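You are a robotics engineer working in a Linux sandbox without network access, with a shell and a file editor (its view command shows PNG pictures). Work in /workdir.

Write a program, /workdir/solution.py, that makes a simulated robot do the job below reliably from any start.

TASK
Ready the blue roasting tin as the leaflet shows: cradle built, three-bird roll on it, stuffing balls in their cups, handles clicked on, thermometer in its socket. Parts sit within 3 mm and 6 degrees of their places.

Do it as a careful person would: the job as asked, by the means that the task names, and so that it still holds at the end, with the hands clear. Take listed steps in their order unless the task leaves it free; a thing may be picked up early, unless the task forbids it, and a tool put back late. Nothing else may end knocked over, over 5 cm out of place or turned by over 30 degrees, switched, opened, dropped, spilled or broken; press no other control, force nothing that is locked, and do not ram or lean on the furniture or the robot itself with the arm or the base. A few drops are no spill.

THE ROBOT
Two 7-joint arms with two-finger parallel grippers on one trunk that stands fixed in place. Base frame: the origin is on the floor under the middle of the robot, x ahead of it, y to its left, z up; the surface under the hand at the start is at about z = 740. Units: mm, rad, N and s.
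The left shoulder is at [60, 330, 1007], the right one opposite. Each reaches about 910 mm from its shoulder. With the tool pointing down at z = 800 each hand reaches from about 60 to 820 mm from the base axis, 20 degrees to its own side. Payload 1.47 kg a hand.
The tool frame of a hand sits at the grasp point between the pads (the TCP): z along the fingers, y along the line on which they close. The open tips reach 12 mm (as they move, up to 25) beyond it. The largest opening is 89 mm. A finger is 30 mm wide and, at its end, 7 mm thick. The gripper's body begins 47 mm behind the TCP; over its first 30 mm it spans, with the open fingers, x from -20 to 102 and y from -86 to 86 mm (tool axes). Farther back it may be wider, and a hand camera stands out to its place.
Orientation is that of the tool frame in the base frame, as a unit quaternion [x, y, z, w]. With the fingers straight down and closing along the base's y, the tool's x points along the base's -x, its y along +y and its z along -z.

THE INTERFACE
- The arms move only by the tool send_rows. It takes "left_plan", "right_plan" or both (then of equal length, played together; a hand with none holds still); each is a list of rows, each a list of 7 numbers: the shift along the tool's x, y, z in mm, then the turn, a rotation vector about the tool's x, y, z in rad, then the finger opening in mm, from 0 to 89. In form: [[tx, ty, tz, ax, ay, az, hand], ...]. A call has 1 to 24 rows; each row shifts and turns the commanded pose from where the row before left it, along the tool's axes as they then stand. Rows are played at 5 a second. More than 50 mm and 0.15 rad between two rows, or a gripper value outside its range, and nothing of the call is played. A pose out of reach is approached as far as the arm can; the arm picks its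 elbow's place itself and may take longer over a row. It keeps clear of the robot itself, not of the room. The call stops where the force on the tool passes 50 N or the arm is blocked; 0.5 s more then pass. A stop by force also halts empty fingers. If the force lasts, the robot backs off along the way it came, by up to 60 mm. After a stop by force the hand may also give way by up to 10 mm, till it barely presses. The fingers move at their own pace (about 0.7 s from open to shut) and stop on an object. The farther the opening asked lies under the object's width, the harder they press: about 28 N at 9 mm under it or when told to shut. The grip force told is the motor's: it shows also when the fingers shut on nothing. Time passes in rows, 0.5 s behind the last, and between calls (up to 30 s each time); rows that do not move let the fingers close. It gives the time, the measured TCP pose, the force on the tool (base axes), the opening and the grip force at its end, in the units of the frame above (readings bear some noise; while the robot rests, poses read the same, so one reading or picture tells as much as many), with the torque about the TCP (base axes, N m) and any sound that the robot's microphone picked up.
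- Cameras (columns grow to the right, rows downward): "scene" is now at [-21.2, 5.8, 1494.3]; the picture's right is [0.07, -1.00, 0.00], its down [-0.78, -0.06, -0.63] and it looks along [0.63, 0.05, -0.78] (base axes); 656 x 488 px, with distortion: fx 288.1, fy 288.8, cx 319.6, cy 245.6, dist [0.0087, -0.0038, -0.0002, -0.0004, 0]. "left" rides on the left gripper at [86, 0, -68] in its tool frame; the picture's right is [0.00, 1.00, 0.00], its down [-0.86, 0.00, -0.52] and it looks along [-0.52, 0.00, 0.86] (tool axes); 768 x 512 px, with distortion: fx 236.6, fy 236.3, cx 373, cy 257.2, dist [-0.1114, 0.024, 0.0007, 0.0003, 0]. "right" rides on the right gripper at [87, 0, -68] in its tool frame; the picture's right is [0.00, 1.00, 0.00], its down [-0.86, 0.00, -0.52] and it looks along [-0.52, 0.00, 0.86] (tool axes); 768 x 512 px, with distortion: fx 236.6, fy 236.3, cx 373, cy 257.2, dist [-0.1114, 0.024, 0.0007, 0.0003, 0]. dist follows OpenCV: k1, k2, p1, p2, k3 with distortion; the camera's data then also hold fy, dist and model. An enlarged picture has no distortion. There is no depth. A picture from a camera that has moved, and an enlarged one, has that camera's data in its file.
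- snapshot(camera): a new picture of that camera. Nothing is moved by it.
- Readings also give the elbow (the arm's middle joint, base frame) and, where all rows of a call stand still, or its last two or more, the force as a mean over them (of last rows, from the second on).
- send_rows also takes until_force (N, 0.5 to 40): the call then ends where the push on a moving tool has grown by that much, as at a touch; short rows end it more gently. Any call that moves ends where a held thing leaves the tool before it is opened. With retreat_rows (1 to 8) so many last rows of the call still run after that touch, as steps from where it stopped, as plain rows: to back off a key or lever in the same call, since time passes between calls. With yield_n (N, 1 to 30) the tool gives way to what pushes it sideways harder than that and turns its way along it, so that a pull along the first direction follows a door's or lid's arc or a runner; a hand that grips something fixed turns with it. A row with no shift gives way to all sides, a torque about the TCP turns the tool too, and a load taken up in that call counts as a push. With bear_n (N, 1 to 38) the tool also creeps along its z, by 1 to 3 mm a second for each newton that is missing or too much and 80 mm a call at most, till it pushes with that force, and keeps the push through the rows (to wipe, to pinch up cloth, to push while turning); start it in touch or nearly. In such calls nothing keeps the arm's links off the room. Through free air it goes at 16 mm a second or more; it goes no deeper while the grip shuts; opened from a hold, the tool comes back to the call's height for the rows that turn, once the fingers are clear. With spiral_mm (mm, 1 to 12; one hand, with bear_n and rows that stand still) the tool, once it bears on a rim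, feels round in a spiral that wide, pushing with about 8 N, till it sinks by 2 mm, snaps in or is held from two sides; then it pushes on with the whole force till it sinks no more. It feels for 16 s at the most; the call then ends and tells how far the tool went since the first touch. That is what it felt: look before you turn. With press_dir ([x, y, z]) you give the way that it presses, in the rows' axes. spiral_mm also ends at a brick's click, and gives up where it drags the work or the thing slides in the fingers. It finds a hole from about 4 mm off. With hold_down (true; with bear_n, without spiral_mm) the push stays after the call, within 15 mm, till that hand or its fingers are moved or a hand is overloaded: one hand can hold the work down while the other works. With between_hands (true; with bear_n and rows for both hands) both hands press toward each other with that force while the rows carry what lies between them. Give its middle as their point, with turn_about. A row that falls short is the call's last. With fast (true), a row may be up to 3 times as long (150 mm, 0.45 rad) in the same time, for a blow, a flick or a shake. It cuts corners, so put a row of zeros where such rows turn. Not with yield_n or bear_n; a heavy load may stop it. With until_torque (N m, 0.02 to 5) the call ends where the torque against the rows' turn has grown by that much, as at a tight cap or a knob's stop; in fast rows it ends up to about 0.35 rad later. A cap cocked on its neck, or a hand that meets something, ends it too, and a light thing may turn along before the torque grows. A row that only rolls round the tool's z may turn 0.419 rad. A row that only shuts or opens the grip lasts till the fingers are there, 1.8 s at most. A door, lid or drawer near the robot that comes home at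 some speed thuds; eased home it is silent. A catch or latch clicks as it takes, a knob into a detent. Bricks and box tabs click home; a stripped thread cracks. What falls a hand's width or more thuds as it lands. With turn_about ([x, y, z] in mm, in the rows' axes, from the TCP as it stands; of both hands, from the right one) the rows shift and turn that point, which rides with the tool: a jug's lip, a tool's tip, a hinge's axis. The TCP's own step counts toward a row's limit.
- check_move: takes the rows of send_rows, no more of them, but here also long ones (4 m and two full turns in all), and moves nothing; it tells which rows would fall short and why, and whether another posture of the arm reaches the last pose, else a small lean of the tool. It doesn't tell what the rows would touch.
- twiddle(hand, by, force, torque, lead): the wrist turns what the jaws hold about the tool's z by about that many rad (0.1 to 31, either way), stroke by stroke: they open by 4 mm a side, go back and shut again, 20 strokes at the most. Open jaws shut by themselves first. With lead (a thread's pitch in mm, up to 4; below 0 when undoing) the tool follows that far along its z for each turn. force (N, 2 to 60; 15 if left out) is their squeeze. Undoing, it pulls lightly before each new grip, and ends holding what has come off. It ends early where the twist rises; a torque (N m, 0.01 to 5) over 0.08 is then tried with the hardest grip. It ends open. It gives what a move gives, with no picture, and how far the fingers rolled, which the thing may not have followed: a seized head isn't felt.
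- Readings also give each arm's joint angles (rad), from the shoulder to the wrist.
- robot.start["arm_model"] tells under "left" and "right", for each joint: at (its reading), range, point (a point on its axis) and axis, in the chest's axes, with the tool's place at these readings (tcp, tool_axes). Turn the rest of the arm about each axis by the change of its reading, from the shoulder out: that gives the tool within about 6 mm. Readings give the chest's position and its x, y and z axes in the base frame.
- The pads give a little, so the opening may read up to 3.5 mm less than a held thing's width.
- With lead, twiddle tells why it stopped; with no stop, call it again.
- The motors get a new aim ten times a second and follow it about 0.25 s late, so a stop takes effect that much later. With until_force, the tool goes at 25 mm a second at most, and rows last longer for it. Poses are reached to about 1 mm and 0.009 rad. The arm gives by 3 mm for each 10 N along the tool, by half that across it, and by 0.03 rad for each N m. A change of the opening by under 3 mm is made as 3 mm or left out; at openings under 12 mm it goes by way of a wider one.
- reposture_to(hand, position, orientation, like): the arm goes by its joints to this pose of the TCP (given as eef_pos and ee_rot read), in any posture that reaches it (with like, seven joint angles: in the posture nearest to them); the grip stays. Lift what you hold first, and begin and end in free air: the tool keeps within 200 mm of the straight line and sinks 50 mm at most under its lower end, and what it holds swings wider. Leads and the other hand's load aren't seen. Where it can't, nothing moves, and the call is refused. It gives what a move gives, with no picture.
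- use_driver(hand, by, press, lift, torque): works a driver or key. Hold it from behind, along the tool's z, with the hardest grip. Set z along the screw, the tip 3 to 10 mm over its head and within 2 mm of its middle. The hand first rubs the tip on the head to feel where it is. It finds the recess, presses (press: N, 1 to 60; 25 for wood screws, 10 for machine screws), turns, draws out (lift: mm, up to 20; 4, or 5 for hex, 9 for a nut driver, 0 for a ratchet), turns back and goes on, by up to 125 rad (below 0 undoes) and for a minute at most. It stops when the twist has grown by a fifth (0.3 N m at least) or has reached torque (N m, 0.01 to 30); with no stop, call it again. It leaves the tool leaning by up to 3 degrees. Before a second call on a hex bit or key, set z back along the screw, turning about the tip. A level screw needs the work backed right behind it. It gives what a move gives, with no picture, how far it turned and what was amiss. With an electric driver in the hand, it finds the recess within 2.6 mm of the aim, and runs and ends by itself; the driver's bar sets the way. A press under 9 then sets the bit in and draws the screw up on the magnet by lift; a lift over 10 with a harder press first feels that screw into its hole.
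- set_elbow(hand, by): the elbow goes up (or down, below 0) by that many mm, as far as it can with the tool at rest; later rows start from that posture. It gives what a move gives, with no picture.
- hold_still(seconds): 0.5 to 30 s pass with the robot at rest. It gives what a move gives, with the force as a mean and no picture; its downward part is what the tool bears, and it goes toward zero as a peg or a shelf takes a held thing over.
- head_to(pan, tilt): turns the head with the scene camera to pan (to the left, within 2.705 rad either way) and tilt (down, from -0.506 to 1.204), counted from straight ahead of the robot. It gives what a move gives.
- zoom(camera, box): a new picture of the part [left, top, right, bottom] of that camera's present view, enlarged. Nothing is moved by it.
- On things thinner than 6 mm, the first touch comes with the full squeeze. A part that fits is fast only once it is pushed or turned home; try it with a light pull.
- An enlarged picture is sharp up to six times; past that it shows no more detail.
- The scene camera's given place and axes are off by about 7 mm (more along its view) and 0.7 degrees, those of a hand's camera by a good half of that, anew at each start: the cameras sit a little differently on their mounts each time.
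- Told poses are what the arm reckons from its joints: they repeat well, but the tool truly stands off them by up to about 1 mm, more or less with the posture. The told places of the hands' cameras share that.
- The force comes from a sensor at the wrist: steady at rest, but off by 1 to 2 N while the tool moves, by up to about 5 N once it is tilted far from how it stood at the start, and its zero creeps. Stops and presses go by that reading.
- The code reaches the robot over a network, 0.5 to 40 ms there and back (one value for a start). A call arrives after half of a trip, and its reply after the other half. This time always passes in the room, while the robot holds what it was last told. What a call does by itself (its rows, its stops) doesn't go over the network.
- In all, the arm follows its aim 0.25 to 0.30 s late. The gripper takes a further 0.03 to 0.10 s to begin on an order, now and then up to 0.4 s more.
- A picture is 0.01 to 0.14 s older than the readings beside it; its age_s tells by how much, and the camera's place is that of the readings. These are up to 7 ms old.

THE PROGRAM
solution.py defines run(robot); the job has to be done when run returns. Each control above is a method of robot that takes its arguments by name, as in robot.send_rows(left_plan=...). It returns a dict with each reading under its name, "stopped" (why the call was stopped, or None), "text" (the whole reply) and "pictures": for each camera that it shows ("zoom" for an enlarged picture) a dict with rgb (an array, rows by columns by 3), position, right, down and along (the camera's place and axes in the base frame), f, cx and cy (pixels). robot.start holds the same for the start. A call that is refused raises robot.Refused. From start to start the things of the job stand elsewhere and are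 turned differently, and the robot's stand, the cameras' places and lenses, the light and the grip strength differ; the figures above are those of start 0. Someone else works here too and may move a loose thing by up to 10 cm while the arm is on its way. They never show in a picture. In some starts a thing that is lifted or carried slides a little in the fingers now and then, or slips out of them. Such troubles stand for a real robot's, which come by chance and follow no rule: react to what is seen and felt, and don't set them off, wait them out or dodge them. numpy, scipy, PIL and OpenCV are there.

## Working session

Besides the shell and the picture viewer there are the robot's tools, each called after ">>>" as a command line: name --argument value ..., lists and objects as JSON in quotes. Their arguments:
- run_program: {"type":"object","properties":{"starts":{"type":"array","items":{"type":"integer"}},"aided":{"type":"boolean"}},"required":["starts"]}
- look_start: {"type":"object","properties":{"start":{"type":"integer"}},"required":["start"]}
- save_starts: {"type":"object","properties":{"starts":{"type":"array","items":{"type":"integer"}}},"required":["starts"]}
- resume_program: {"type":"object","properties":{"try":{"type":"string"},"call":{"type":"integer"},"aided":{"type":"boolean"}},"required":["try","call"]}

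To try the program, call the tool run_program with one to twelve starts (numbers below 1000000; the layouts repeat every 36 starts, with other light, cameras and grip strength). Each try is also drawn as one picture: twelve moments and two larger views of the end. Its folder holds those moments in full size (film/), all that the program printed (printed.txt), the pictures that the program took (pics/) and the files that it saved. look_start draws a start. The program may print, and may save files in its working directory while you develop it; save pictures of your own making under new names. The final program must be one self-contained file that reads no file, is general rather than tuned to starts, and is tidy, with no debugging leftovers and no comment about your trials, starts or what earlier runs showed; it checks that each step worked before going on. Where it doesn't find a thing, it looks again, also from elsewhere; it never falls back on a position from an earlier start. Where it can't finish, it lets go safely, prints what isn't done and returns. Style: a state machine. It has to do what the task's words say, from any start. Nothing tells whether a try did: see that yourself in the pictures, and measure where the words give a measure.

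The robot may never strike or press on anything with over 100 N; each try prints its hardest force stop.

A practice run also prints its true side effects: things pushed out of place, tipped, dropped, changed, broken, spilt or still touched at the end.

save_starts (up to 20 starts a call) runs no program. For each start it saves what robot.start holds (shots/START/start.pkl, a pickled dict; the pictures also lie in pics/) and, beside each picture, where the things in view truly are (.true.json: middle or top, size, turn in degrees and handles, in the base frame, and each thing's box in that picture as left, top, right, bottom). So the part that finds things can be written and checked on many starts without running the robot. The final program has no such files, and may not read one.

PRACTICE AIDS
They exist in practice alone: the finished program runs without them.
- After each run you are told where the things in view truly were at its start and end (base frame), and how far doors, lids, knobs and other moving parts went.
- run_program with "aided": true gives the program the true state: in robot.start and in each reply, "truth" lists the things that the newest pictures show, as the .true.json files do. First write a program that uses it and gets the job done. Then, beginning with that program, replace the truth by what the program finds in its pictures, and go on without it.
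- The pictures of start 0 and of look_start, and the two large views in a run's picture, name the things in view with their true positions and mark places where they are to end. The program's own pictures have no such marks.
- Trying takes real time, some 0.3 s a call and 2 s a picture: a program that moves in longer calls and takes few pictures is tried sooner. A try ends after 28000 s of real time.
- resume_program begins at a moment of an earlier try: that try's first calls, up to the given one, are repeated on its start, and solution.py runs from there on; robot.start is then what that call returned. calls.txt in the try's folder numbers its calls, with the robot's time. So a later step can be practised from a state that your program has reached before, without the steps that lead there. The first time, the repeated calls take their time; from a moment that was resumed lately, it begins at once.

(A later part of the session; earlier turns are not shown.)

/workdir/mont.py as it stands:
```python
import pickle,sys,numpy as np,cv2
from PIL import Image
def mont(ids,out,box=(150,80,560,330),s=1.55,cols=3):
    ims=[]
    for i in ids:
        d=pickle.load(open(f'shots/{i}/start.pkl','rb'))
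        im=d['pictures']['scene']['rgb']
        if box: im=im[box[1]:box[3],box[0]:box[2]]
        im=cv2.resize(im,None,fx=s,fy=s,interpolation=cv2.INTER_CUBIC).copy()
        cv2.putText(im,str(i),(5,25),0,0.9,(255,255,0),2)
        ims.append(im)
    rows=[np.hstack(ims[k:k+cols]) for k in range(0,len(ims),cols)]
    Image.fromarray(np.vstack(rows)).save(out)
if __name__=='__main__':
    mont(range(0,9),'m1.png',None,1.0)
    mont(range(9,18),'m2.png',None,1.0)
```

>>> run_program --starts '[291,293,264,265,266,267,268,269,270,271,272,273]'

```text
start 291: the program ran to its end; ended at 1267 s after 751 calls; force stops 0; side effects: none; picture: runs/104_start291/film.png
truly, at the start (base frame, mm): blue roasting tin middle [519.0, 159.0, 758.0], turned 1.0 degrees; cradle frame middle [422.0, 404.0, 791.0], turned -70.0 degrees; cradle frame middle [438.0, 358.0, 791.0], turned -70.0 degrees; cradle rod middle [595.0, 500.0, 759.0], turned -95.0 degrees; cradle rod middle [627.0, 497.0, 759.0], turned -95.0 degrees; cradle rod middle [659.0, 495.0, 759.0], turned -95.0 degrees; cradle rod middle [691.0, 492.0, 759.0], turned -95.0 degrees; cradle rod middle [723.0, 489.0, 759.0], turned -95.0 degrees; three-bird roll middle [629.0, -140.0, 772.0], turned -90.0 degrees; stuffing ball middle [715.0, -37.0, 755.0], turned 151.0 degrees; stuffing ball middle [504.0, -198.0, 759.0], turned -146.0 degrees; stuffing ball middle [366.0, -83.0, 755.0], turned 26.0 degrees; stuffing ball middle [429.0, -112.0, 755.0], turned -11.0 degrees; stuffing ball middle [618.0, 12.0, 755.0], turned 107.0 degrees; stuffing ball middle [373.0, -9.0, 755.0], turned -86.0 degrees; stuffing ball middle [792.0, -114.0, 755.0], turned -23.0 degrees
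truly, at the end (base frame, mm): blue roasting tin middle [519.0, 159.0, 758.0], turned 1.0 degrees; cradle frame middle [614.0, 160.0, 787.0], turned -179.0 degrees; cradle frame middle [424.0, 158.0, 787.0], turned -179.0 degrees; cradle rod middle [520.0, 201.0, 786.0], turned 1.0 degrees; cradle rod middle [519.0, 116.0, 786.0], turned -179.0 degrees; cradle rod middle [519.0, 159.0, 770.0], turned -179.0 degrees; cradle rod middle [519.0, 137.0, 780.0], turned -179.0 degrees; cradle rod middle [519.0, 181.0, 780.0], turned -179.0 degrees; three-bird roll middle [518.0, 159.0, 803.0], turned 1.0 degrees; stuffing ball middle [485.0, 245.0, 759.0], turned -133.0 degrees; stuffing ball middle [554.0, 74.0, 759.0], turned 169.0 degrees; stuffing ball middle [486.0, 73.0, 759.0], turned -9.0 degrees; stuffing ball middle [550.0, 247.0, 759.0], turned 82.0 degrees; stuffing ball middle [617.0, 76.0, 759.0], turned 105.0 degrees; stuffing ball middle [616.0, 246.0, 759.0], turned -129.0 degrees; stuffing ball middle [419.0, 242.0, 759.0], turned -29.0 degrees
Setback: the handle didn't come up.

start 293: the program ran to its end; ended at 1335 s after 786 calls; force stops 0; side effects: none; picture: runs/104_start293/film.png
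truly, at the start (base frame, mm): blue roasting tin middle [543.0, 64.0, 758.0], turned 90.0 degrees; cradle frame middle [503.0, 317.0, 791.0], turned -102.0 degrees; cradle frame middle [493.0, 270.0, 791.0], turned -102.0 degrees; cradle rod middle [607.0, 359.0, 759.0], turned -92.0 degrees; cradle rod middle [639.0, 358.0, 759.0], turned -92.0 degrees; cradle rod middle [671.0, 357.0, 759.0], turned -92.0 degrees; cradle rod middle [703.0, 356.0, 759.0], turned -92.0 degrees; cradle rod middle [735.0, 354.0, 759.0], turned -92.0 degrees; three-bird roll middle [633.0, -245.0, 772.0], turned -90.0 degrees; stuffing ball middle [336.0, -99.0, 755.0], turned -93.0 degrees; stuffing ball middle [342.0, -353.0, 755.0], turned -7.0 degrees; stuffing ball middle [516.0, -218.0, 759.0], turned -60.0 degrees; stuffing ball middle [474.0, -337.0, 759.0], turned 148.0 degrees; stuffing ball middle [383.0, -157.0, 755.0], turned 25.0 degrees; stuffing ball middle [310.0, -196.0, 755.0], turned 88.0 degrees; stuffing ball middle [773.0, -190.0, 755.0], turned 161.0 degrees
truly, at the end (base frame, mm): blue roasting tin middle [543.0, 64.0, 758.0], turned 90.0 degrees; cradle frame middle [544.0, 160.0, 787.0], turned 90.0 degrees; cradle frame middle [543.0, -31.0, 787.0], turned 90.0 degrees; cradle rod middle [543.0, 66.0, 770.0], turned 90.0 degrees; cradle rod middle [565.0, 64.0, 780.0], turned 90.0 degrees; cradle rod middle [521.0, 65.0, 780.0], turned 90.0 degrees; cradle rod middle [585.0, 64.0, 786.0], turned 90.0 degrees; cradle rod middle [502.0, 64.0, 786.0], turned 90.0 degrees; three-bird roll middle [543.0, 65.0, 803.0], turned -90.0 degrees; stuffing ball middle [630.0, 163.0, 759.0], turned -35.0 degrees; stuffing ball middle [455.0, -34.0, 759.0], turned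 -97.0 degrees; stuffing ball middle [628.0, 31.0, 759.0], turned -74.0 degrees; stuffing ball middle [457.0, 164.0, 759.0], turned -168.0 degrees; stuffing ball middle [628.0, -35.0, 759.0], turned -3.0 degrees; stuffing ball middle [457.0, 32.0, 759.0], turned 66.0 degrees; stuffing ball middle [457.0, 97.0, 759.0], turned 145.0 degrees
Setback: the frame doesn't go down into its place.
Setback: the frame doesn't go down into its place.

start 264: the program ran to its end; ended at 1232 s after 726 calls; force stops 0; side effects: none; picture: runs/104_start264/film.png
truly, at the start (base frame, mm): blue roasting tin middle [565.0, 60.0, 758.0], turned -90.0 degrees; cradle frame middle [499.0, 305.0, 791.0], turned -76.0 degrees; cradle frame middle [510.0, 259.0, 791.0], turned -76.0 degrees; cradle rod middle [608.0, 389.0, 759.0], turned -98.0 degrees; cradle rod middle [640.0, 385.0, 759.0], turned -98.0 degrees; cradle rod middle [672.0, 380.0, 759.0], turned -98.0 degrees; cradle rod middle [703.0, 376.0, 759.0], turned -98.0 degrees; cradle rod middle [735.0, 371.0, 759.0], turned -98.0 degrees; three-bird roll middle [629.0, -240.0, 772.0], turned -90.0 degrees; stuffing ball middle [736.0, -144.0, 755.0], turned 82.0 degrees; stuffing ball middle [732.0, -214.0, 755.0], turned 58.0 degrees; stuffing ball middle [482.0, -314.0, 759.0], turned 108.0 degrees; stuffing ball middle [338.0, -50.0, 755.0], turned 91.0 degrees; stuffing ball middle [380.0, -370.0, 755.0], turned 115.0 degrees; stuffing ball middle [343.0, -142.0, 755.0], turned 49.0 degrees; stuffing ball middle [470.0, -219.0, 760.0], turned -32.0 degrees
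truly, at the end (base frame, mm): blue roasting tin middle [565.0, 60.0, 758.0], turned -90.0 degrees; cradle frame middle [566.0, 156.0, 787.0], turned -90.0 degrees; cradle frame middle [566.0, -35.0, 787.0], turned -90.0 degrees; cradle rod middle [523.0, 61.0, 786.0], turned 90.0 degrees; cradle rod middle [607.0, 61.0, 786.0], turned 90.0 degrees; cradle rod middle [565.0, 60.0, 770.0], turned 90.0 degrees; cradle rod middle [587.0, 60.0, 780.0], turned 90.0 degrees; cradle rod middle [544.0, 61.0, 780.0], turned 90.0 degrees; three-bird roll middle [566.0, 60.0, 803.0], turned -90.0 degrees; stuffing ball middle [649.0, 94.0, 759.0], turned 82.0 degrees; stuffing ball middle [652.0, 28.0, 759.0], turned 43.0 degrees; stuffing ball middle [651.0, -38.0, 759.0], turned 108.0 degrees; stuffing ball middle [650.0, 160.0, 759.0], turned 151.0 degrees; stuffing ball middle [479.0, 93.0, 759.0], turned 114.0 degrees; stuffing ball middle [480.0, 28.0, 759.0], turned 109.0 degrees; stuffing ball middle [479.0, 160.0, 759.0], turned -44.0 degrees

start 265: the program ran to its end; ended at 1068 s after 674 calls; force stops 0; side effects: none; picture: runs/104_start265/film.png
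truly, at the start (base frame, mm): blue roasting tin middle [565.0, 60.0, 758.0], turned -90.0 degrees; cradle frame middle [458.0, 300.0, 791.0], turned -83.0 degrees; cradle frame middle [463.0, 253.0, 791.0], turned -83.0 degrees; cradle rod middle [616.0, 357.0, 759.0], turned -86.0 degrees; cradle rod middle [648.0, 360.0, 759.0], turned -86.0 degrees; cradle rod middle [680.0, 362.0, 759.0], turned -86.0 degrees; cradle rod middle [712.0, 365.0, 759.0], turned -86.0 degrees; cradle rod middle [744.0, 367.0, 759.0], turned -86.0 degrees; three-bird roll middle [629.0, -240.0, 772.0], turned -90.0 degrees; stuffing ball middle [337.0, 23.0, 755.0], turned -23.0 degrees; stuffing ball middle [331.0, -167.0, 755.0], turned -143.0 degrees; stuffing ball middle [764.0, -179.0, 755.0], turned -116.0 degrees; stuffing ball middle [321.0, -324.0, 755.0], turned -126.0 degrees; stuffing ball middle [513.0, -319.0, 759.0], turned -97.0 degrees; stuffing ball middle [405.0, -7.0, 755.0], turned 62.0 degrees; stuffing ball middle [719.0, -269.0, 755.0], turned -25.0 degrees
truly, at the end (base frame, mm): blue roasting tin middle [565.0, 60.0, 758.0], turned -90.0 degrees; cradle frame middle [566.0, -35.0, 787.0], turned -90.0 degrees; cradle frame middle [566.0, 155.0, 787.0], turned -90.0 degrees; cradle rod middle [566.0, 60.0, 770.0], turned -90.0 degrees; cradle rod middle [588.0, 62.0, 780.0], turned -90.0 degrees; cradle rod middle [544.0, 61.0, 780.0], turned -90.0 degrees; cradle rod middle [608.0, 60.0, 786.0], turned -90.0 degrees; cradle rod middle [524.0, 61.0, 786.0], turned -90.0 degrees; three-bird roll middle [566.0, 59.0, 803.0], turned -90.0 degrees; stuffing ball middle [480.0, 28.0, 759.0], turned 22.0 degrees; stuffing ball middle [479.0, -40.0, 759.0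], turned -173.0 degrees; stuffing ball middle [650.0, 93.0, 759.0], turned -131.0 degrees; stuffing ball middle [481.0, 160.0, 760.0], turned 43.0 degrees; stuffing ball middle [651.0, -39.0, 759.0], turned 177.0 degrees; stuffing ball middle [651.0, 159.0, 759.0], turned 108.0 degrees; stuffing ball middle [652.0, 28.0, 759.0], turned -25.0 degrees

start 266: the program ran to its end; ended at 1165 s after 684 calls; force stops 0; side effects: none; picture: runs/104_start266/film.png
truly, at the start (base frame, mm): blue roasting tin middle [615.0, 60.0, 758.0], turned -90.0 degrees; cradle frame middle [558.0, 309.0, 791.0], turned -89.0 degrees; cradle frame middle [559.0, 261.0, 791.0], turned -89.0 degrees; cradle rod middle [659.0, 336.0, 759.0], turned -89.0 degrees; cradle rod middle [691.0, 337.0, 759.0], turned -89.0 degrees; cradle rod middle [723.0, 337.0, 759.0], turned -89.0 degrees; cradle rod middle [755.0, 338.0, 759.0], turned -89.0 degrees; cradle rod middle [787.0, 338.0, 759.0], turned -89.0 degrees; three-bird roll middle [679.0, -240.0, 772.0], turned -90.0 degrees; stuffing ball middle [535.0, -143.0, 759.0], turned -129.0 degrees; stuffing ball middle [354.0, -267.0, 755.0], turned -70.0 degrees; stuffing ball middle [350.0, -40.0, 755.0], turned -55.0 degrees; stuffing ball middle [411.0, -117.0, 755.0], turned 7.0 degrees; stuffing ball middle [414.0, 102.0, 755.0], turned 24.0 degrees; stuffing ball middle [435.0, -254.0, 755.0], turned -151.0 degrees; stuffing ball middle [615.0, -326.0, 759.0], turned 88.0 degrees
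truly, at the end (base frame, mm): blue roasting tin middle [615.0, 60.0, 758.0], turned -90.0 degrees; cradle frame middle [616.0, -35.0, 787.0], turned -90.0 degrees; cradle frame middle [615.0, 155.0, 787.0], turned -90.0 degrees; cradle rod middle [616.0, 61.0, 770.0], turned 90.0 degrees; cradle rod middle [637.0, 61.0, 780.0], turned 90.0 degrees; cradle rod middle [593.0, 60.0, 780.0], turned 90.0 degrees; cradle rod middle [657.0, 60.0, 786.0], turned 90.0 degrees; cradle rod middle [574.0, 60.0, 786.0], turned 90.0 degrees; three-bird roll middle [615.0, 61.0, 803.0], turned -90.0 degrees; stuffing ball middle [529.0, 94.0, 759.0], turned 142.0 degrees; stuffing ball middle [529.0, -38.0, 759.0], turned -84.0 degrees; stuffing ball middle [701.0, 159.0, 759.0], turned -10.0 degrees; stuffing ball middle [701.0, -39.0, 759.0], turned -23.0 degrees; stuffing ball middle [701.0, 93.0, 759.0], turned 54.0 degrees; stuffing ball middle [529.0, 27.0, 759.0], turned -166.0 degrees; stuffing ball middle [700.0, 27.0, 759.0], turned 163.0 degrees

start 267: the program ran to its end; ended at 1160 s after 691 calls; force stops 0; side effects: none; picture: runs/104_start267/film.png
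truly, at the start (base frame, mm): blue roasting tin middle [565.0, 110.0, 758.0], turned -90.0 degrees; cradle frame middle [419.0, 368.0, 791.0], turned -87.0 degrees; cradle frame middle [422.0, 320.0, 791.0], turned -87.0 degrees; cradle rod middle [611.0, 389.0, 759.0], turned -92.0 degrees; cradle rod middle [643.0, 388.0, 759.0], turned -92.0 degrees; cradle rod middle [675.0, 387.0, 759.0], turned -92.0 degrees; cradle rod middle [707.0, 386.0, 759.0], turned -92.0 degrees; cradle rod middle [739.0, 385.0, 759.0], turned -92.0 degrees; three-bird roll middle [629.0, -190.0, 772.0], turned -90.0 degrees; stuffing ball middle [414.0, 125.0, 755.0], turned -110.0 degrees; stuffing ball middle [513.0, -99.0, 759.0], turned -82.0 degrees; stuffing ball middle [492.0, -267.0, 759.0], turned -5.0 degrees; stuffing ball middle [360.0, -186.0, 755.0], turned 137.0 degrees; stuffing ball middle [384.0, -11.0, 755.0], turned 30.0 degrees; stuffing ball middle [774.0, -144.0, 755.0], turned -53.0 degrees; stuffing ball middle [393.0, -119.0, 755.0], turned 93.0 degrees
truly, at the end (base frame, mm): blue roasting tin middle [565.0, 110.0, 758.0], turned -90.0 degrees; cradle frame middle [564.0, 15.0, 787.0], turned -90.0 degrees; cradle frame middle [565.0, 205.0, 787.0], turned -90.0 degrees; cradle rod middle [565.0, 110.0, 770.0], turned 90.0 degrees; cradle rod middle [587.0, 110.0, 780.0], turned 90.0 degrees; cradle rod middle [543.0, 110.0, 780.0], turned 90.0 degrees; cradle rod middle [607.0, 110.0, 786.0], turned 90.0 degrees; cradle rod middle [523.0, 111.0, 786.0], turned 90.0 degrees; three-bird roll middle [565.0, 110.0, 803.0], turned -90.0 degrees; stuffing ball middle [649.0, 143.0, 759.0], turned -80.0 degrees; stuffing ball middle [649.0, 77.0, 759.0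], turned -164.0 degrees; stuffing ball middle [479.0, 78.0, 759.0], turned -79.0 degrees; stuffing ball middle [479.0, 144.0, 759.0], turned 108.0 degrees; stuffing ball middle [651.0, 208.0, 759.0], turned 75.0 degrees; stuffing ball middle [479.0, 210.0, 759.0], turned -69.0 degrees; stuffing ball middle [651.0, 11.0, 759.0], turned 64.0 degrees

start 268: the program ran to its end; ended at 1144 s after 696 calls; force stops 0; side effects: none; picture: runs/104_start268/film.png
truly, at the start (base frame, mm): blue roasting tin middle [582.0, 213.0, 758.0], turned -1.0 degrees; cradle frame middle [522.0, 419.0, 791.0], turned -90.0 degrees; cradle frame middle [522.0, 371.0, 791.0], turned -90.0 degrees; cradle rod middle [655.0, 477.0, 759.0], turned -88.0 degrees; cradle rod middle [687.0, 478.0, 759.0], turned -88.0 degrees; cradle rod middle [719.0, 480.0, 759.0], turned -88.0 degrees; cradle rod middle [751.0, 481.0, 759.0], turned -88.0 degrees; cradle rod middle [783.0, 483.0, 759.0], turned -88.0 degrees; three-bird roll middle [679.0, -140.0, 772.0], turned -90.0 degrees; stuffing ball middle [767.0, -8.0, 755.0], turned -134.0 degrees; stuffing ball middle [582.0, -109.0, 759.0], turned -105.0 degrees; stuffing ball middle [537.0, -212.0, 759.0], turned -51.0 degrees; stuffing ball middle [593.0, -58.0, 759.0], turned -6.0 degrees; stuffing ball middle [791.0, -93.0, 755.0], turned 125.0 degrees; stuffing ball middle [362.0, -130.0, 755.0], turned -167.0 degrees; stuffing ball middle [409.0, 42.0, 755.0], turned -132.0 degrees
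truly, at the end (base frame, mm): blue roasting tin middle [582.0, 213.0, 758.0], turned -1.0 degrees; cradle frame middle [487.0, 216.0, 787.0], turned 178.0 degrees; cradle frame middle [676.0, 211.0, 787.0], turned 179.0 degrees; cradle rod middle [582.0, 214.0, 770.0], turned 178.0 degrees; cradle rod middle [581.0, 192.0, 780.0], turned 178.0 degrees; cradle rod middle [582.0, 236.0, 780.0], turned 178.0 degrees; cradle rod middle [581.0, 172.0, 786.0], turned 179.0 degrees; cradle rod middle [583.0, 256.0, 786.0], turned 178.0 degrees; three-bird roll middle [581.0, 214.0, 803.0], turned -2.0 degrees; stuffing ball middle [486.0, 301.0, 759.0], turned 165.0 degrees; stuffing ball middle [684.0, 297.0, 759.0], turned -152.0 degrees; stuffing ball middle [551.0, 300.0, 759.0], turned 59.0 degrees; stuffing ball middle [679.0, 125.0, 759.0], turned -7.0 degrees; stuffing ball middle [481.0, 131.0, 759.0], turned -162.0 degrees; stuffing ball middle [616.0, 298.0, 759.0], turned -20.0 degrees; stuffing ball middle [612.0, 127.0, 759.0], turned -178.0 degrees

start 269: the program ran to its end; ended at 1339 s after 780 calls; force stops 0; side effects: none; picture: runs/104_start269/film.png
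truly, at the start (base frame, mm): blue roasting tin middle [521.0, 152.0, 758.0], turned 172.0 degrees; cradle frame middle [485.0, 389.0, 791.0], turned -60.0 degrees; cradle frame middle [509.0, 347.0, 791.0], turned -60.0 degrees; cradle rod middle [609.0, 424.0, 759.0], turned -87.0 degrees; cradle rod middle [641.0, 425.0, 759.0], turned -87.0 degrees; cradle rod middle [673.0, 427.0, 759.0], turned -87.0 degrees; cradle rod middle [705.0, 428.0, 759.0], turned -87.0 degrees; cradle rod middle [737.0, 430.0, 759.0], turned -87.0 degrees; three-bird roll middle [629.0, -140.0, 772.0], turned -90.0 degrees; stuffing ball middle [373.0, -132.0, 755.0], turned 90.0 degrees; stuffing ball middle [548.0, -55.0, 759.0], turned -78.0 degrees; stuffing ball middle [560.0, -153.0, 759.0], turned 122.0 degrees; stuffing ball middle [474.0, -231.0, 759.0], turned 176.0 degrees; stuffing ball middle [295.0, -185.0, 755.0], turned -148.0 degrees; stuffing ball middle [724.0, -147.0, 755.0], turned -97.0 degrees; stuffing ball middle [415.0, -33.0, 755.0], turned -22.0 degrees
truly, at the end (base frame, mm): blue roasting tin middle [521.0, 152.0, 758.0], turned 172.0 degrees; cradle frame middle [428.0, 166.0, 787.0], turned 172.0 degrees; cradle frame middle [615.0, 139.0, 787.0], turned -8.0 degrees; cradle rod middle [525.0, 174.0, 780.0], turned 172.0 degrees; cradle rod middle [515.0, 110.0, 786.0], turned 172.0 degrees; cradle rod middle [526.0, 194.0, 786.0], turned 172.0 degrees; cradle rod middle [521.0, 152.0, 770.0], turned 172.0 degrees; cradle rod middle [519.0, 131.0, 780.0], turned 172.0 degrees; three-bird roll middle [521.0, 153.0, 803.0], turned -8.0 degrees; stuffing ball middle [565.0, 232.0, 759.0], turned -128.0 degrees; stuffing ball middle [608.0,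 53.0, 759.0], turned -86.0 degrees; stuffing ball middle [631.0, 224.0, 759.0], turned 70.0 degrees; stuffing ball middle [435.0, 251.0, 759.0], turned -100.0 degrees; stuffing ball middle [411.0, 80.0, 759.0], turned 145.0 degrees; stuffing ball middle [475.0, 71.0, 759.0], turned -29.0 degrees; stuffing ball middle [543.0, 63.0, 759.0], turned -74.0 degrees
Setback: the frame didn't come up.
Setback: the handle didn't come up.
Setback: the arm was stopped on its way.

start 270: the program ran to its end; ended at 1261 s after 731 calls; force stops 0; side effects: none; picture: runs/104_start270/film.png
truly, at the start (base frame, mm): blue roasting tin middle [565.0, 210.0, 758.0], turned -90.0 degrees; cradle frame middle [475.0, 464.0, 791.0], turned -89.0 degrees; cradle frame middle [476.0, 416.0, 791.0], turned -89.0 degrees; cradle rod middle [617.0, 495.0, 759.0], turned -94.0 degrees; cradle rod middle [649.0, 493.0, 759.0], turned -94.0 degrees; cradle rod middle [681.0, 491.0, 759.0], turned -94.0 degrees; cradle rod middle [713.0, 489.0, 759.0], turned -94.0 degrees; cradle rod middle [745.0, 488.0, 759.0], turned -94.0 degrees; three-bird roll middle [629.0, -90.0, 772.0], turned -90.0 degrees; stuffing ball middle [380.0, 263.0, 755.0], turned -13.0 degrees; stuffing ball middle [288.0, -37.0, 755.0], turned 110.0 degrees; stuffing ball middle [385.0, -102.0, 755.0], turned 135.0 degrees; stuffing ball middle [807.0, -104.0, 755.0], turned -157.0 degrees; stuffing ball middle [341.0, 67.0, 755.0], turned 145.0 degrees; stuffing ball middle [516.0, -36.0, 759.0], turned -150.0 degrees; stuffing ball middle [791.0, -12.0, 755.0], turned 49.0 degrees
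truly, at the end (base frame, mm): blue roasting tin middle [565.0, 210.0, 758.0], turned -90.0 degrees; cradle frame middle [565.0, 115.0, 787.0], turned -90.0 degrees; cradle frame middle [565.0, 305.0, 787.0], turned -90.0 degrees; cradle rod middle [565.0, 210.0, 770.0], turned 90.0 degrees; cradle rod middle [586.0, 210.0, 780.0], turned 90.0 degrees; cradle rod middle [543.0, 210.0, 780.0], turned 90.0 degrees; cradle rod middle [607.0, 210.0, 786.0], turned 90.0 degrees; cradle rod middle [523.0, 209.0, 786.0], turned 90.0 degrees; three-bird roll middle [565.0, 211.0, 803.0], turned -90.0 degrees; stuffing ball middle [650.0, 110.0, 759.0], turned 1.0 degrees; stuffing ball middle [479.0, 178.0, 759.0], turned 170.0 degrees; stuffing ball middle [478.0, 111.0, 759.0], turned -166.0 degrees; stuffing ball middle [480.0, 242.0, 759.0], turned -173.0 degrees; stuffing ball middle [649.0, 308.0, 759.0], turned -170.0 degrees; stuffing ball middle [648.0, 176.0, 759.0], turned -106.0 degrees; stuffing ball middle [481.0, 308.0, 759.0], turned 44.0 degrees
Setback: the thermometer isn't where it was.
Setback: the thermometer doesn't sit right.

start 271: the program ran to its end; ended at 1476 s after 827 calls; force stops 0; side effects: none; picture: runs/104_start271/film.png
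truly, at the start (base frame, mm): blue roasting tin middle [665.0, 160.0, 758.0], turned -90.0 degrees; cradle frame middle [605.0, 408.0, 791.0], turned -89.0 degrees; cradle frame middle [606.0, 360.0, 791.0], turned -89.0 degrees; cradle rod middle [704.0, 435.0, 759.0], turned -85.0 degrees; cradle rod middle [736.0, 437.0, 759.0], turned -85.0 degrees; cradle rod middle [768.0, 440.0, 759.0], turned -85.0 degrees; cradle rod middle [800.0, 443.0, 759.0], turned -85.0 degrees; cradle rod middle [832.0, 446.0, 759.0], turned -85.0 degrees; three-bird roll middle [729.0, -140.0, 772.0], turned -90.0 degrees; stuffing ball middle [519.0, -123.0, 755.0], turned 122.0 degrees; stuffing ball middle [611.0, -54.0, 759.0], turned 73.0 degrees; stuffing ball middle [487.0, -329.0, 755.0], turned 21.0 degrees; stuffing ball middle [652.0, -193.0, 759.0], turned -85.0 degrees; stuffing ball middle [832.0, 152.0, 755.0], turned -151.0 degrees; stuffing ball middle [480.0, 106.0, 755.0], turned -134.0 degrees; stuffing ball middle [859.0, -107.0, 755.0], turned -22.0 degrees
truly, at the end (base frame, mm): blue roasting tin middle [665.0, 160.0, 758.0], turned -90.0 degrees; cradle frame middle [664.0, 255.0, 787.0], turned -90.0 degrees; cradle frame middle [664.0, 65.0, 787.0], turned -90.0 degrees; cradle rod middle [664.0, 160.0, 770.0], turned 90.0 degrees; cradle rod middle [686.0, 160.0, 780.0], turned 90.0 degrees; cradle rod middle [642.0, 159.0, 780.0], turned 90.0 degrees; cradle rod middle [706.0, 161.0, 786.0], turned 90.0 degrees; cradle rod middle [623.0, 160.0, 786.0], turned 90.0 degrees; three-bird roll middle [664.0, 161.0, 803.0], turned -90.0 degrees; stuffing ball middle [750.0, 259.0, 759.0], turned 152.0 degrees; stuffing ball middle [749.0, 60.0,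 759.0], turned 147.0 degrees; stuffing ball middle [580.0, 127.0, 759.0], turned 22.0 degrees; stuffing ball middle [579.0, 60.0, 759.0], turned -99.0 degrees; stuffing ball middle [580.0, 193.0, 759.0], turned -98.0 degrees; stuffing ball middle [749.0, 127.0, 759.0], turned -105.0 degrees; stuffing ball middle [580.0, 257.0, 759.0], turned -35.0 degrees
Setback: the rod doesn't sit right.
Setback: the rod doesn't sit right.
Setback: the thermometer can't be brought to its place.
Setback: the thermometer isn't where it was.
Setback: a thermometer is not in sight.

start 272: the program ran to its end; ended at 1346 s after 764 calls; force stops 0; side effects: none; picture: runs/104_start272/film.png
truly, at the start (base frame, mm): blue roasting tin middle [565.0, 60.0, 758.0], turned -90.0 degrees; cradle frame middle [519.0, 365.0, 791.0], turned -86.0 degrees; cradle frame middle [523.0, 318.0, 791.0], turned -86.0 degrees; cradle rod middle [623.0, 336.0, 759.0], turned -91.0 degrees; cradle rod middle [655.0, 335.0, 759.0], turned -91.0 degrees; cradle rod middle [687.0, 334.0, 759.0], turned -91.0 degrees; cradle rod middle [719.0, 334.0, 759.0], turned -91.0 degrees; cradle rod middle [751.0, 333.0, 759.0], turned -91.0 degrees; three-bird roll middle [630.0, -250.0, 772.0], turned -93.0 degrees; stuffing ball middle [380.0, -124.0, 755.0], turned -29.0 degrees; stuffing ball middle [351.0, -295.0, 755.0], turned 150.0 degrees; stuffing ball middle [496.0, -214.0, 759.0], turned -85.0 degrees; stuffing ball middle [491.0, -324.0, 759.0], turned -132.0 degrees; stuffing ball middle [400.0, 79.0, 755.0], turned -160.0 degrees; stuffing ball middle [571.0, -152.0, 759.0], turned 85.0 degrees; stuffing ball middle [728.0, -114.0, 755.0], turned -95.0 degrees
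truly, at the end (base frame, mm): blue roasting tin middle [565.0, 60.0, 758.0], turned -90.0 degrees; cradle frame middle [565.0, -35.0, 787.0], turned -90.0 degrees; cradle frame middle [565.0, 155.0, 787.0], turned -90.0 degrees; cradle rod middle [565.0, 61.0, 770.0], turned 90.0 degrees; cradle rod middle [587.0, 61.0, 780.0], turned 90.0 degrees; cradle rod middle [543.0, 59.0, 780.0], turned 90.0 degrees; cradle rod middle [607.0, 60.0, 786.0], turned 89.0 degrees; cradle rod middle [523.0, 60.0, 786.0], turned 90.0 degrees; three-bird roll middle [565.0, 59.0, 803.0], turned -90.0 degrees; stuffing ball middle [651.0, 159.0, 759.0], turned 32.0 degrees; stuffing ball middle [478.0, 93.0, 759.0], turned 149.0 degrees; stuffing ball middle [650.0, -38.0, 759.0], turned -100.0 degrees; stuffing ball middle [478.0, 26.0, 759.0], turned 139.0 degrees; stuffing ball middle [649.0, 93.0, 759.0], turned -131.0 degrees; stuffing ball middle [479.0, 160.0, 759.0], turned -4.0 degrees; stuffing ball middle [478.0, -39.0, 759.0], turned -155.0 degrees
Setback: the arm was stopped on its way.

start 273: the program ran to its end; ended at 1474 s after 873 calls; force stops 0; side effects: none; picture: runs/104_start273/film.png
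truly, at the start (base frame, mm): blue roasting tin middle [565.0, 160.0, 758.0], turned -90.0 degrees; cradle frame middle [475.0, 449.0, 791.0], turned -96.0 degrees; cradle frame middle [470.0, 401.0, 791.0], turned -96.0 degrees; cradle rod middle [615.0, 448.0, 759.0], turned -93.0 degrees; cradle rod middle [647.0, 446.0, 759.0], turned -93.0 degrees; cradle rod middle [679.0, 445.0, 759.0], turned -93.0 degrees; cradle rod middle [711.0, 443.0, 759.0], turned -93.0 degrees; cradle rod middle [743.0, 442.0, 759.0], turned -93.0 degrees; three-bird roll middle [629.0, -140.0, 772.0], turned -90.0 degrees; stuffing ball middle [340.0, -36.0, 755.0], turned 40.0 degrees; stuffing ball middle [532.0, -215.0, 759.0], turned 33.0 degrees; stuffing ball middle [475.0, -220.0, 759.0], turned -86.0 degrees; stuffing ball middle [702.0, -122.0, 756.0], turned -146.0 degrees; stuffing ball middle [408.0, -29.0, 755.0], turned -20.0 degrees; stuffing ball middle [766.0, -150.0, 755.0], turned -79.0 degrees; stuffing ball middle [801.0, -88.0, 755.0], turned 93.0 degrees
truly, at the end (base frame, mm): blue roasting tin middle [565.0, 160.0, 758.0], turned -90.0 degrees; cradle frame middle [564.0, 65.0, 787.0], turned -90.0 degrees; cradle frame middle [566.0, 255.0, 787.0], turned -90.0 degrees; cradle rod middle [565.0, 161.0, 770.0], turned 89.0 degrees; cradle rod middle [587.0, 158.0, 780.0], turned 90.0 degrees; cradle rod middle [543.0, 158.0, 780.0], turned 90.0 degrees; cradle rod middle [607.0, 158.0, 786.0], turned 89.0 degrees; cradle rod middle [523.0, 159.0, 786.0], turned 89.0 degrees; three-bird roll middle [565.0, 161.0, 803.0], turned -90.0 degrees; stuffing ball middle [650.0, 192.0, 759.0], turned 103.0 degrees; stuffing ball middle [480.0, 60.0, 759.0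], turned 103.0 degrees; stuffing ball middle [650.0, 258.0, 759.0], turned -79.0 degrees; stuffing ball middle [479.0, 195.0, 759.0], turned 121.0 degrees; stuffing ball middle [651.0, 127.0, 759.0], turned 30.0 degrees; stuffing ball middle [479.0, 126.0, 759.0], turned -94.0 degrees; stuffing ball middle [480.0, 258.0, 759.0], turned 77.0 degrees
Setback: the ball doesn't sit right.
Setback: the ball isn't where it was.
Setback: the fingers met something on their way down.
Setback: the fingers met something on their way down.
Setback: the fingers met something on their way down.
Setback: the fingers met something on their way down.
Setback: the fingers met something on their way down.
Setback: the fingers met something on their way down.
Setback: the fingers met something on their way down.
Setback: the fingers met something on their way down.
Setback: the fingers met something on their way down.
Stopped because the fingers met something on their way down. Not in place: 1 x handle, 1 x thermometer.
```

```bash
cd /workdir && cat dev/lastpics.py && python3 dev/lastpics.py 104; tail -n 100 runs/104_start273/calls.txt | cut -c1-170
```

```text
import sys,glob,re
from PIL import Image, ImageDraw
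run=sys.argv[1]; back=int(sys.argv[2]) if len(sys.argv)>2 else 1
ds=sorted(glob.glob(f'/workdir/runs/{run}_start*'))
W,H=640,427
for part in range(0,len(ds),6):
    M=Image.new('RGB',(3*W,2*H))
    for k,d in enumerate(ds[part:part+6]):
        ps=sorted(glob.glob(d+'/pics/*.png')+glob.glob(d+'/pics/*.jpg'),key=lambda p:int(re.findall(r'(\d+)_',p.split('/')[-1])[0]))
        ps=[p for p in ps if 'zoom' in p]
        im=Image.open(ps[-back]).convert('RGB').resize((W,H)); ImageDraw.Draw(im).text((4,4),d.split('/')[-1]+' '+ps[-back].split('/')[-1],fill='yellow')
        M.paste(im,(k%3*W,k//3*H))
    M.save(f'/workdir/m{part//6+1}.png')
774 1331.7 s zoom
775 1334.2 s send_rows
776 1334.2 s zoom
777 1336.6 s send_rows
778 1338.5 s send_rows
779 1340.9 s send_rows
780 1344.2 s send_rows
781 1345.9 s reposture_to
782 1345.9 s zoom
783 1345.9 s zoom
784 1345.9 s zoom
785 1345.9 s zoom
786 1346.0 s zoom
787 1346.0 s zoom
788 1348.6 s reposture_to
789 1350.7 s send_rows
790 1352.7 s send_rows
791 1354.6 s send_rows
792 1356.6 s send_rows
793 1358.5 s send_rows
794 1360.5 s send_rows
795 1362.5 s send_rows
796 1364.4 s send_rows
797 1364.4 s zoom
798 1365.4 s send_rows
799 1365.4 s zoom
800 1368.0 s send_rows
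801 1368.0 s zoom
802 1371.0 s send_rows
803 1372.9 s send_rows
804 1375.3 s send_rows
805 1378.0 s send_rows
806 1380.6 s send_rows
807 1383.1 s send_rows
808 1385.7 s send_rows
809 1387.4 s reposture_to
810 1387.4 s zoom
811 1387.4 s zoom
812 1387.4 s zoom
813 1387.4 s zoom
814 1387.4 s zoom
815 1387.5 s zoom
816 1390.3 s reposture_to
817 1393.6 s send_rows
818 1393.6 s zoom
819 1395.4 s send_rows
820 1395.4 s zoom
821 1398.0 s send_rows
822 1398.0 s zoom
823 1400.9 s send_rows
824 1402.8 s send_rows
825 1405.2 s send_rows
826 1408.5 s send_rows
827 1410.2 s reposture_to
828 1410.2 s zoom
829 1410.2 s zoom
830 1410.2 s zoom
831 1410.2 s zoom
832 1410.2 s zoom
833 1410.3 s zoom
834 1412.9 s reposture_to
835 1415.0 s send_rows
836 1416.9 s send_rows
837 1418.9 s send_rows
838 1420.8 s send_rows
839 1422.8 s send_rows
840 1424.8 s send_rows
841 1426.7 s send_rows
842 1428.7 s send_rows
843 1428.7 s zoom
844 1429.6 s send_rows
845 1429.7 s zoom
846 1432.2 s send_rows
847 1432.2 s zoom
848 1435.1 s send_rows
849 1437.1 s send_rows
850 1439.4 s send_rows
851 1442.1 s send_rows
852 1444.7 s send_rows
853 1447.2 s send_rows
854 1449.8 s send_rows
855 1451.7 s reposture_to
856 1451.7 s zoom
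857 1451.7 s zoom
858 1451.7 s zoom
859 1451.7 s zoom
860 1451.7 s zoom
861 1451.8 s zoom
862 1454.5 s reposture_to
863 1457.8 s send_rows
864 1457.8 s zoom
865 1459.6 s send_rows
866 1459.6 s zoom
867 1462.2 s send_rows
868 1462.2 s zoom
869 1465.1 s send_rows
870 1467.0 s send_rows
871 1469.4 s send_rows
872 1472.7 s send_rows
873 1474.4 s reposture_to
```

View /workdir/runs/104_start273/film.png

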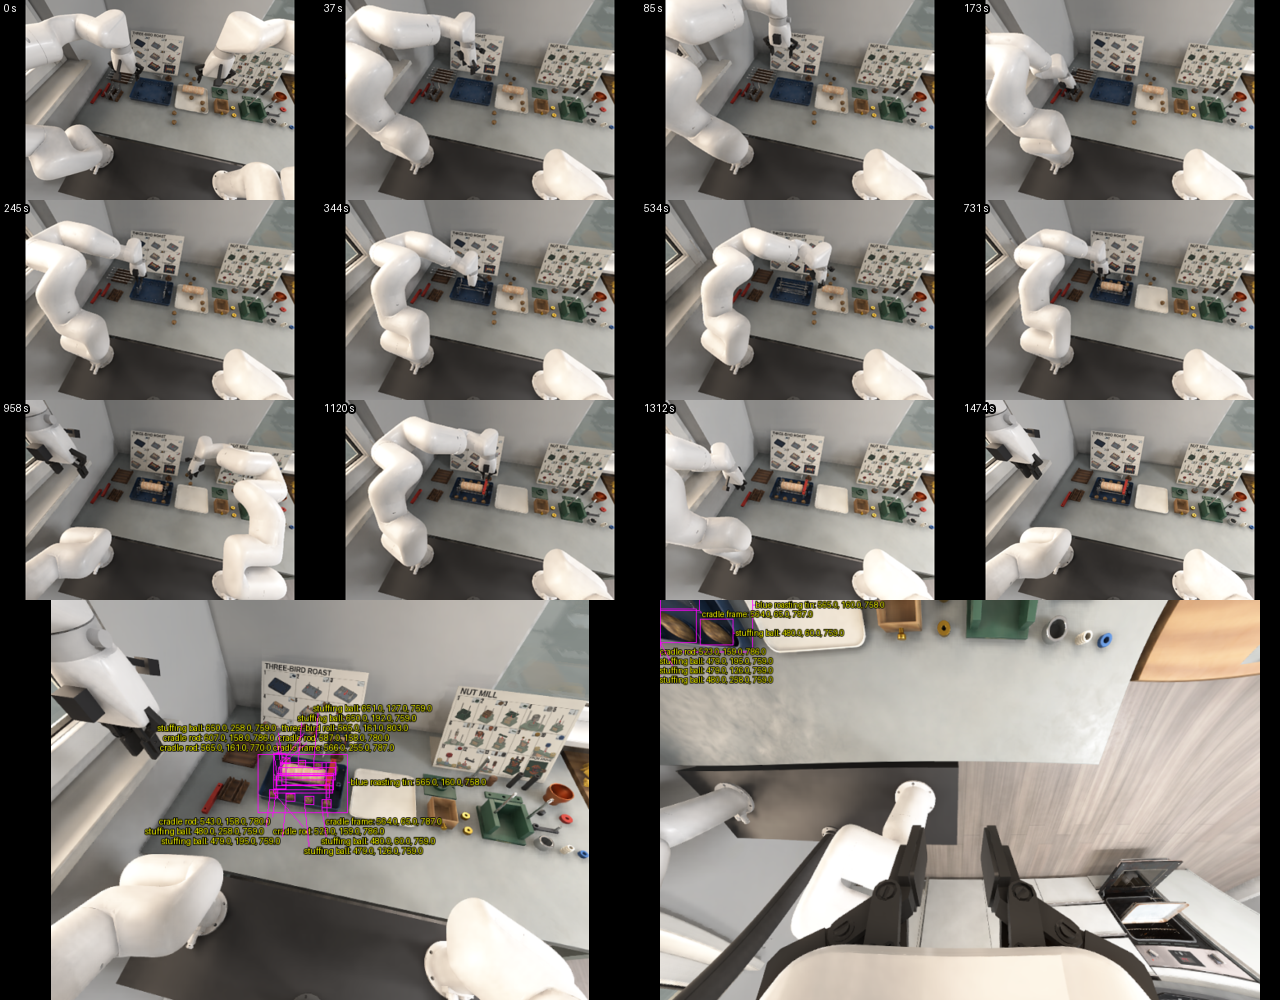

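```bash
cd /workdir && cp m1.png /tmp/last1.png && cp m2.png /tmp/last2.png && cat dev/mont.py && ls runs/104_start273/pics | grep -E "png|jpg" | sort -n | tail -n 45 | tr '\n' ' '; grep -c zoom runs/104_start273/calls.txt; ls runs/104_start273 | head
```

```text
import sys,glob
from PIL import Image, ImageDraw
d=sys.argv[1]; cols=int(sys.argv[2]); ns=sys.argv[3:]
W=1600//cols; H=W*2//3
M=Image.new('RGB',(cols*W,((len(ns)-1)//cols+1)*H))
for k,n in enumerate(ns):
    im=Image.open(f'/workdir/runs/{d}/pics/{int(n):03d}_zoom.png').convert('RGB').resize((W,H)); ImageDraw.Draw(im).text((4,4),n,fill='yellow')
    M.paste(im,(k%cols*W,k//cols*H))
M.save('/workdir/m1.png')
819_zoom.png 820_zoom.png 821_zoom.png 822_zoom.png 823_zoom.png 824_zoom.png 827_zoom.png 829_zoom.png 831_zoom.png 837_zoom.png 838_zoom.png 839_zoom.png 840_zoom.png 841_zoom.png 842_zoom.png 852_zoom.png 854_zoom.png 856_zoom.png 866_zoom.png 867_zoom.png 868_zoom.png 869_zoom.png 870_zoom.png 871_zoom.png 874_zoom.png 876_zoom.png 878_zoom.png 884_zoom.png 885_zoom.png 886_zoom.png 887_zoom.png 888_zoom.png 889_zoom.png 899_zoom.png 901_zoom.png 903_zoom.png 912_zoom.png 913_zoom.png 914_zoom.png 915_zoom.png 916_zoom.png 917_zoom.png 921_zoom.png 923_zoom.png 925_zoom.png 269
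calls.txt
film
film.png
pics
printed.txt
solution.py
```

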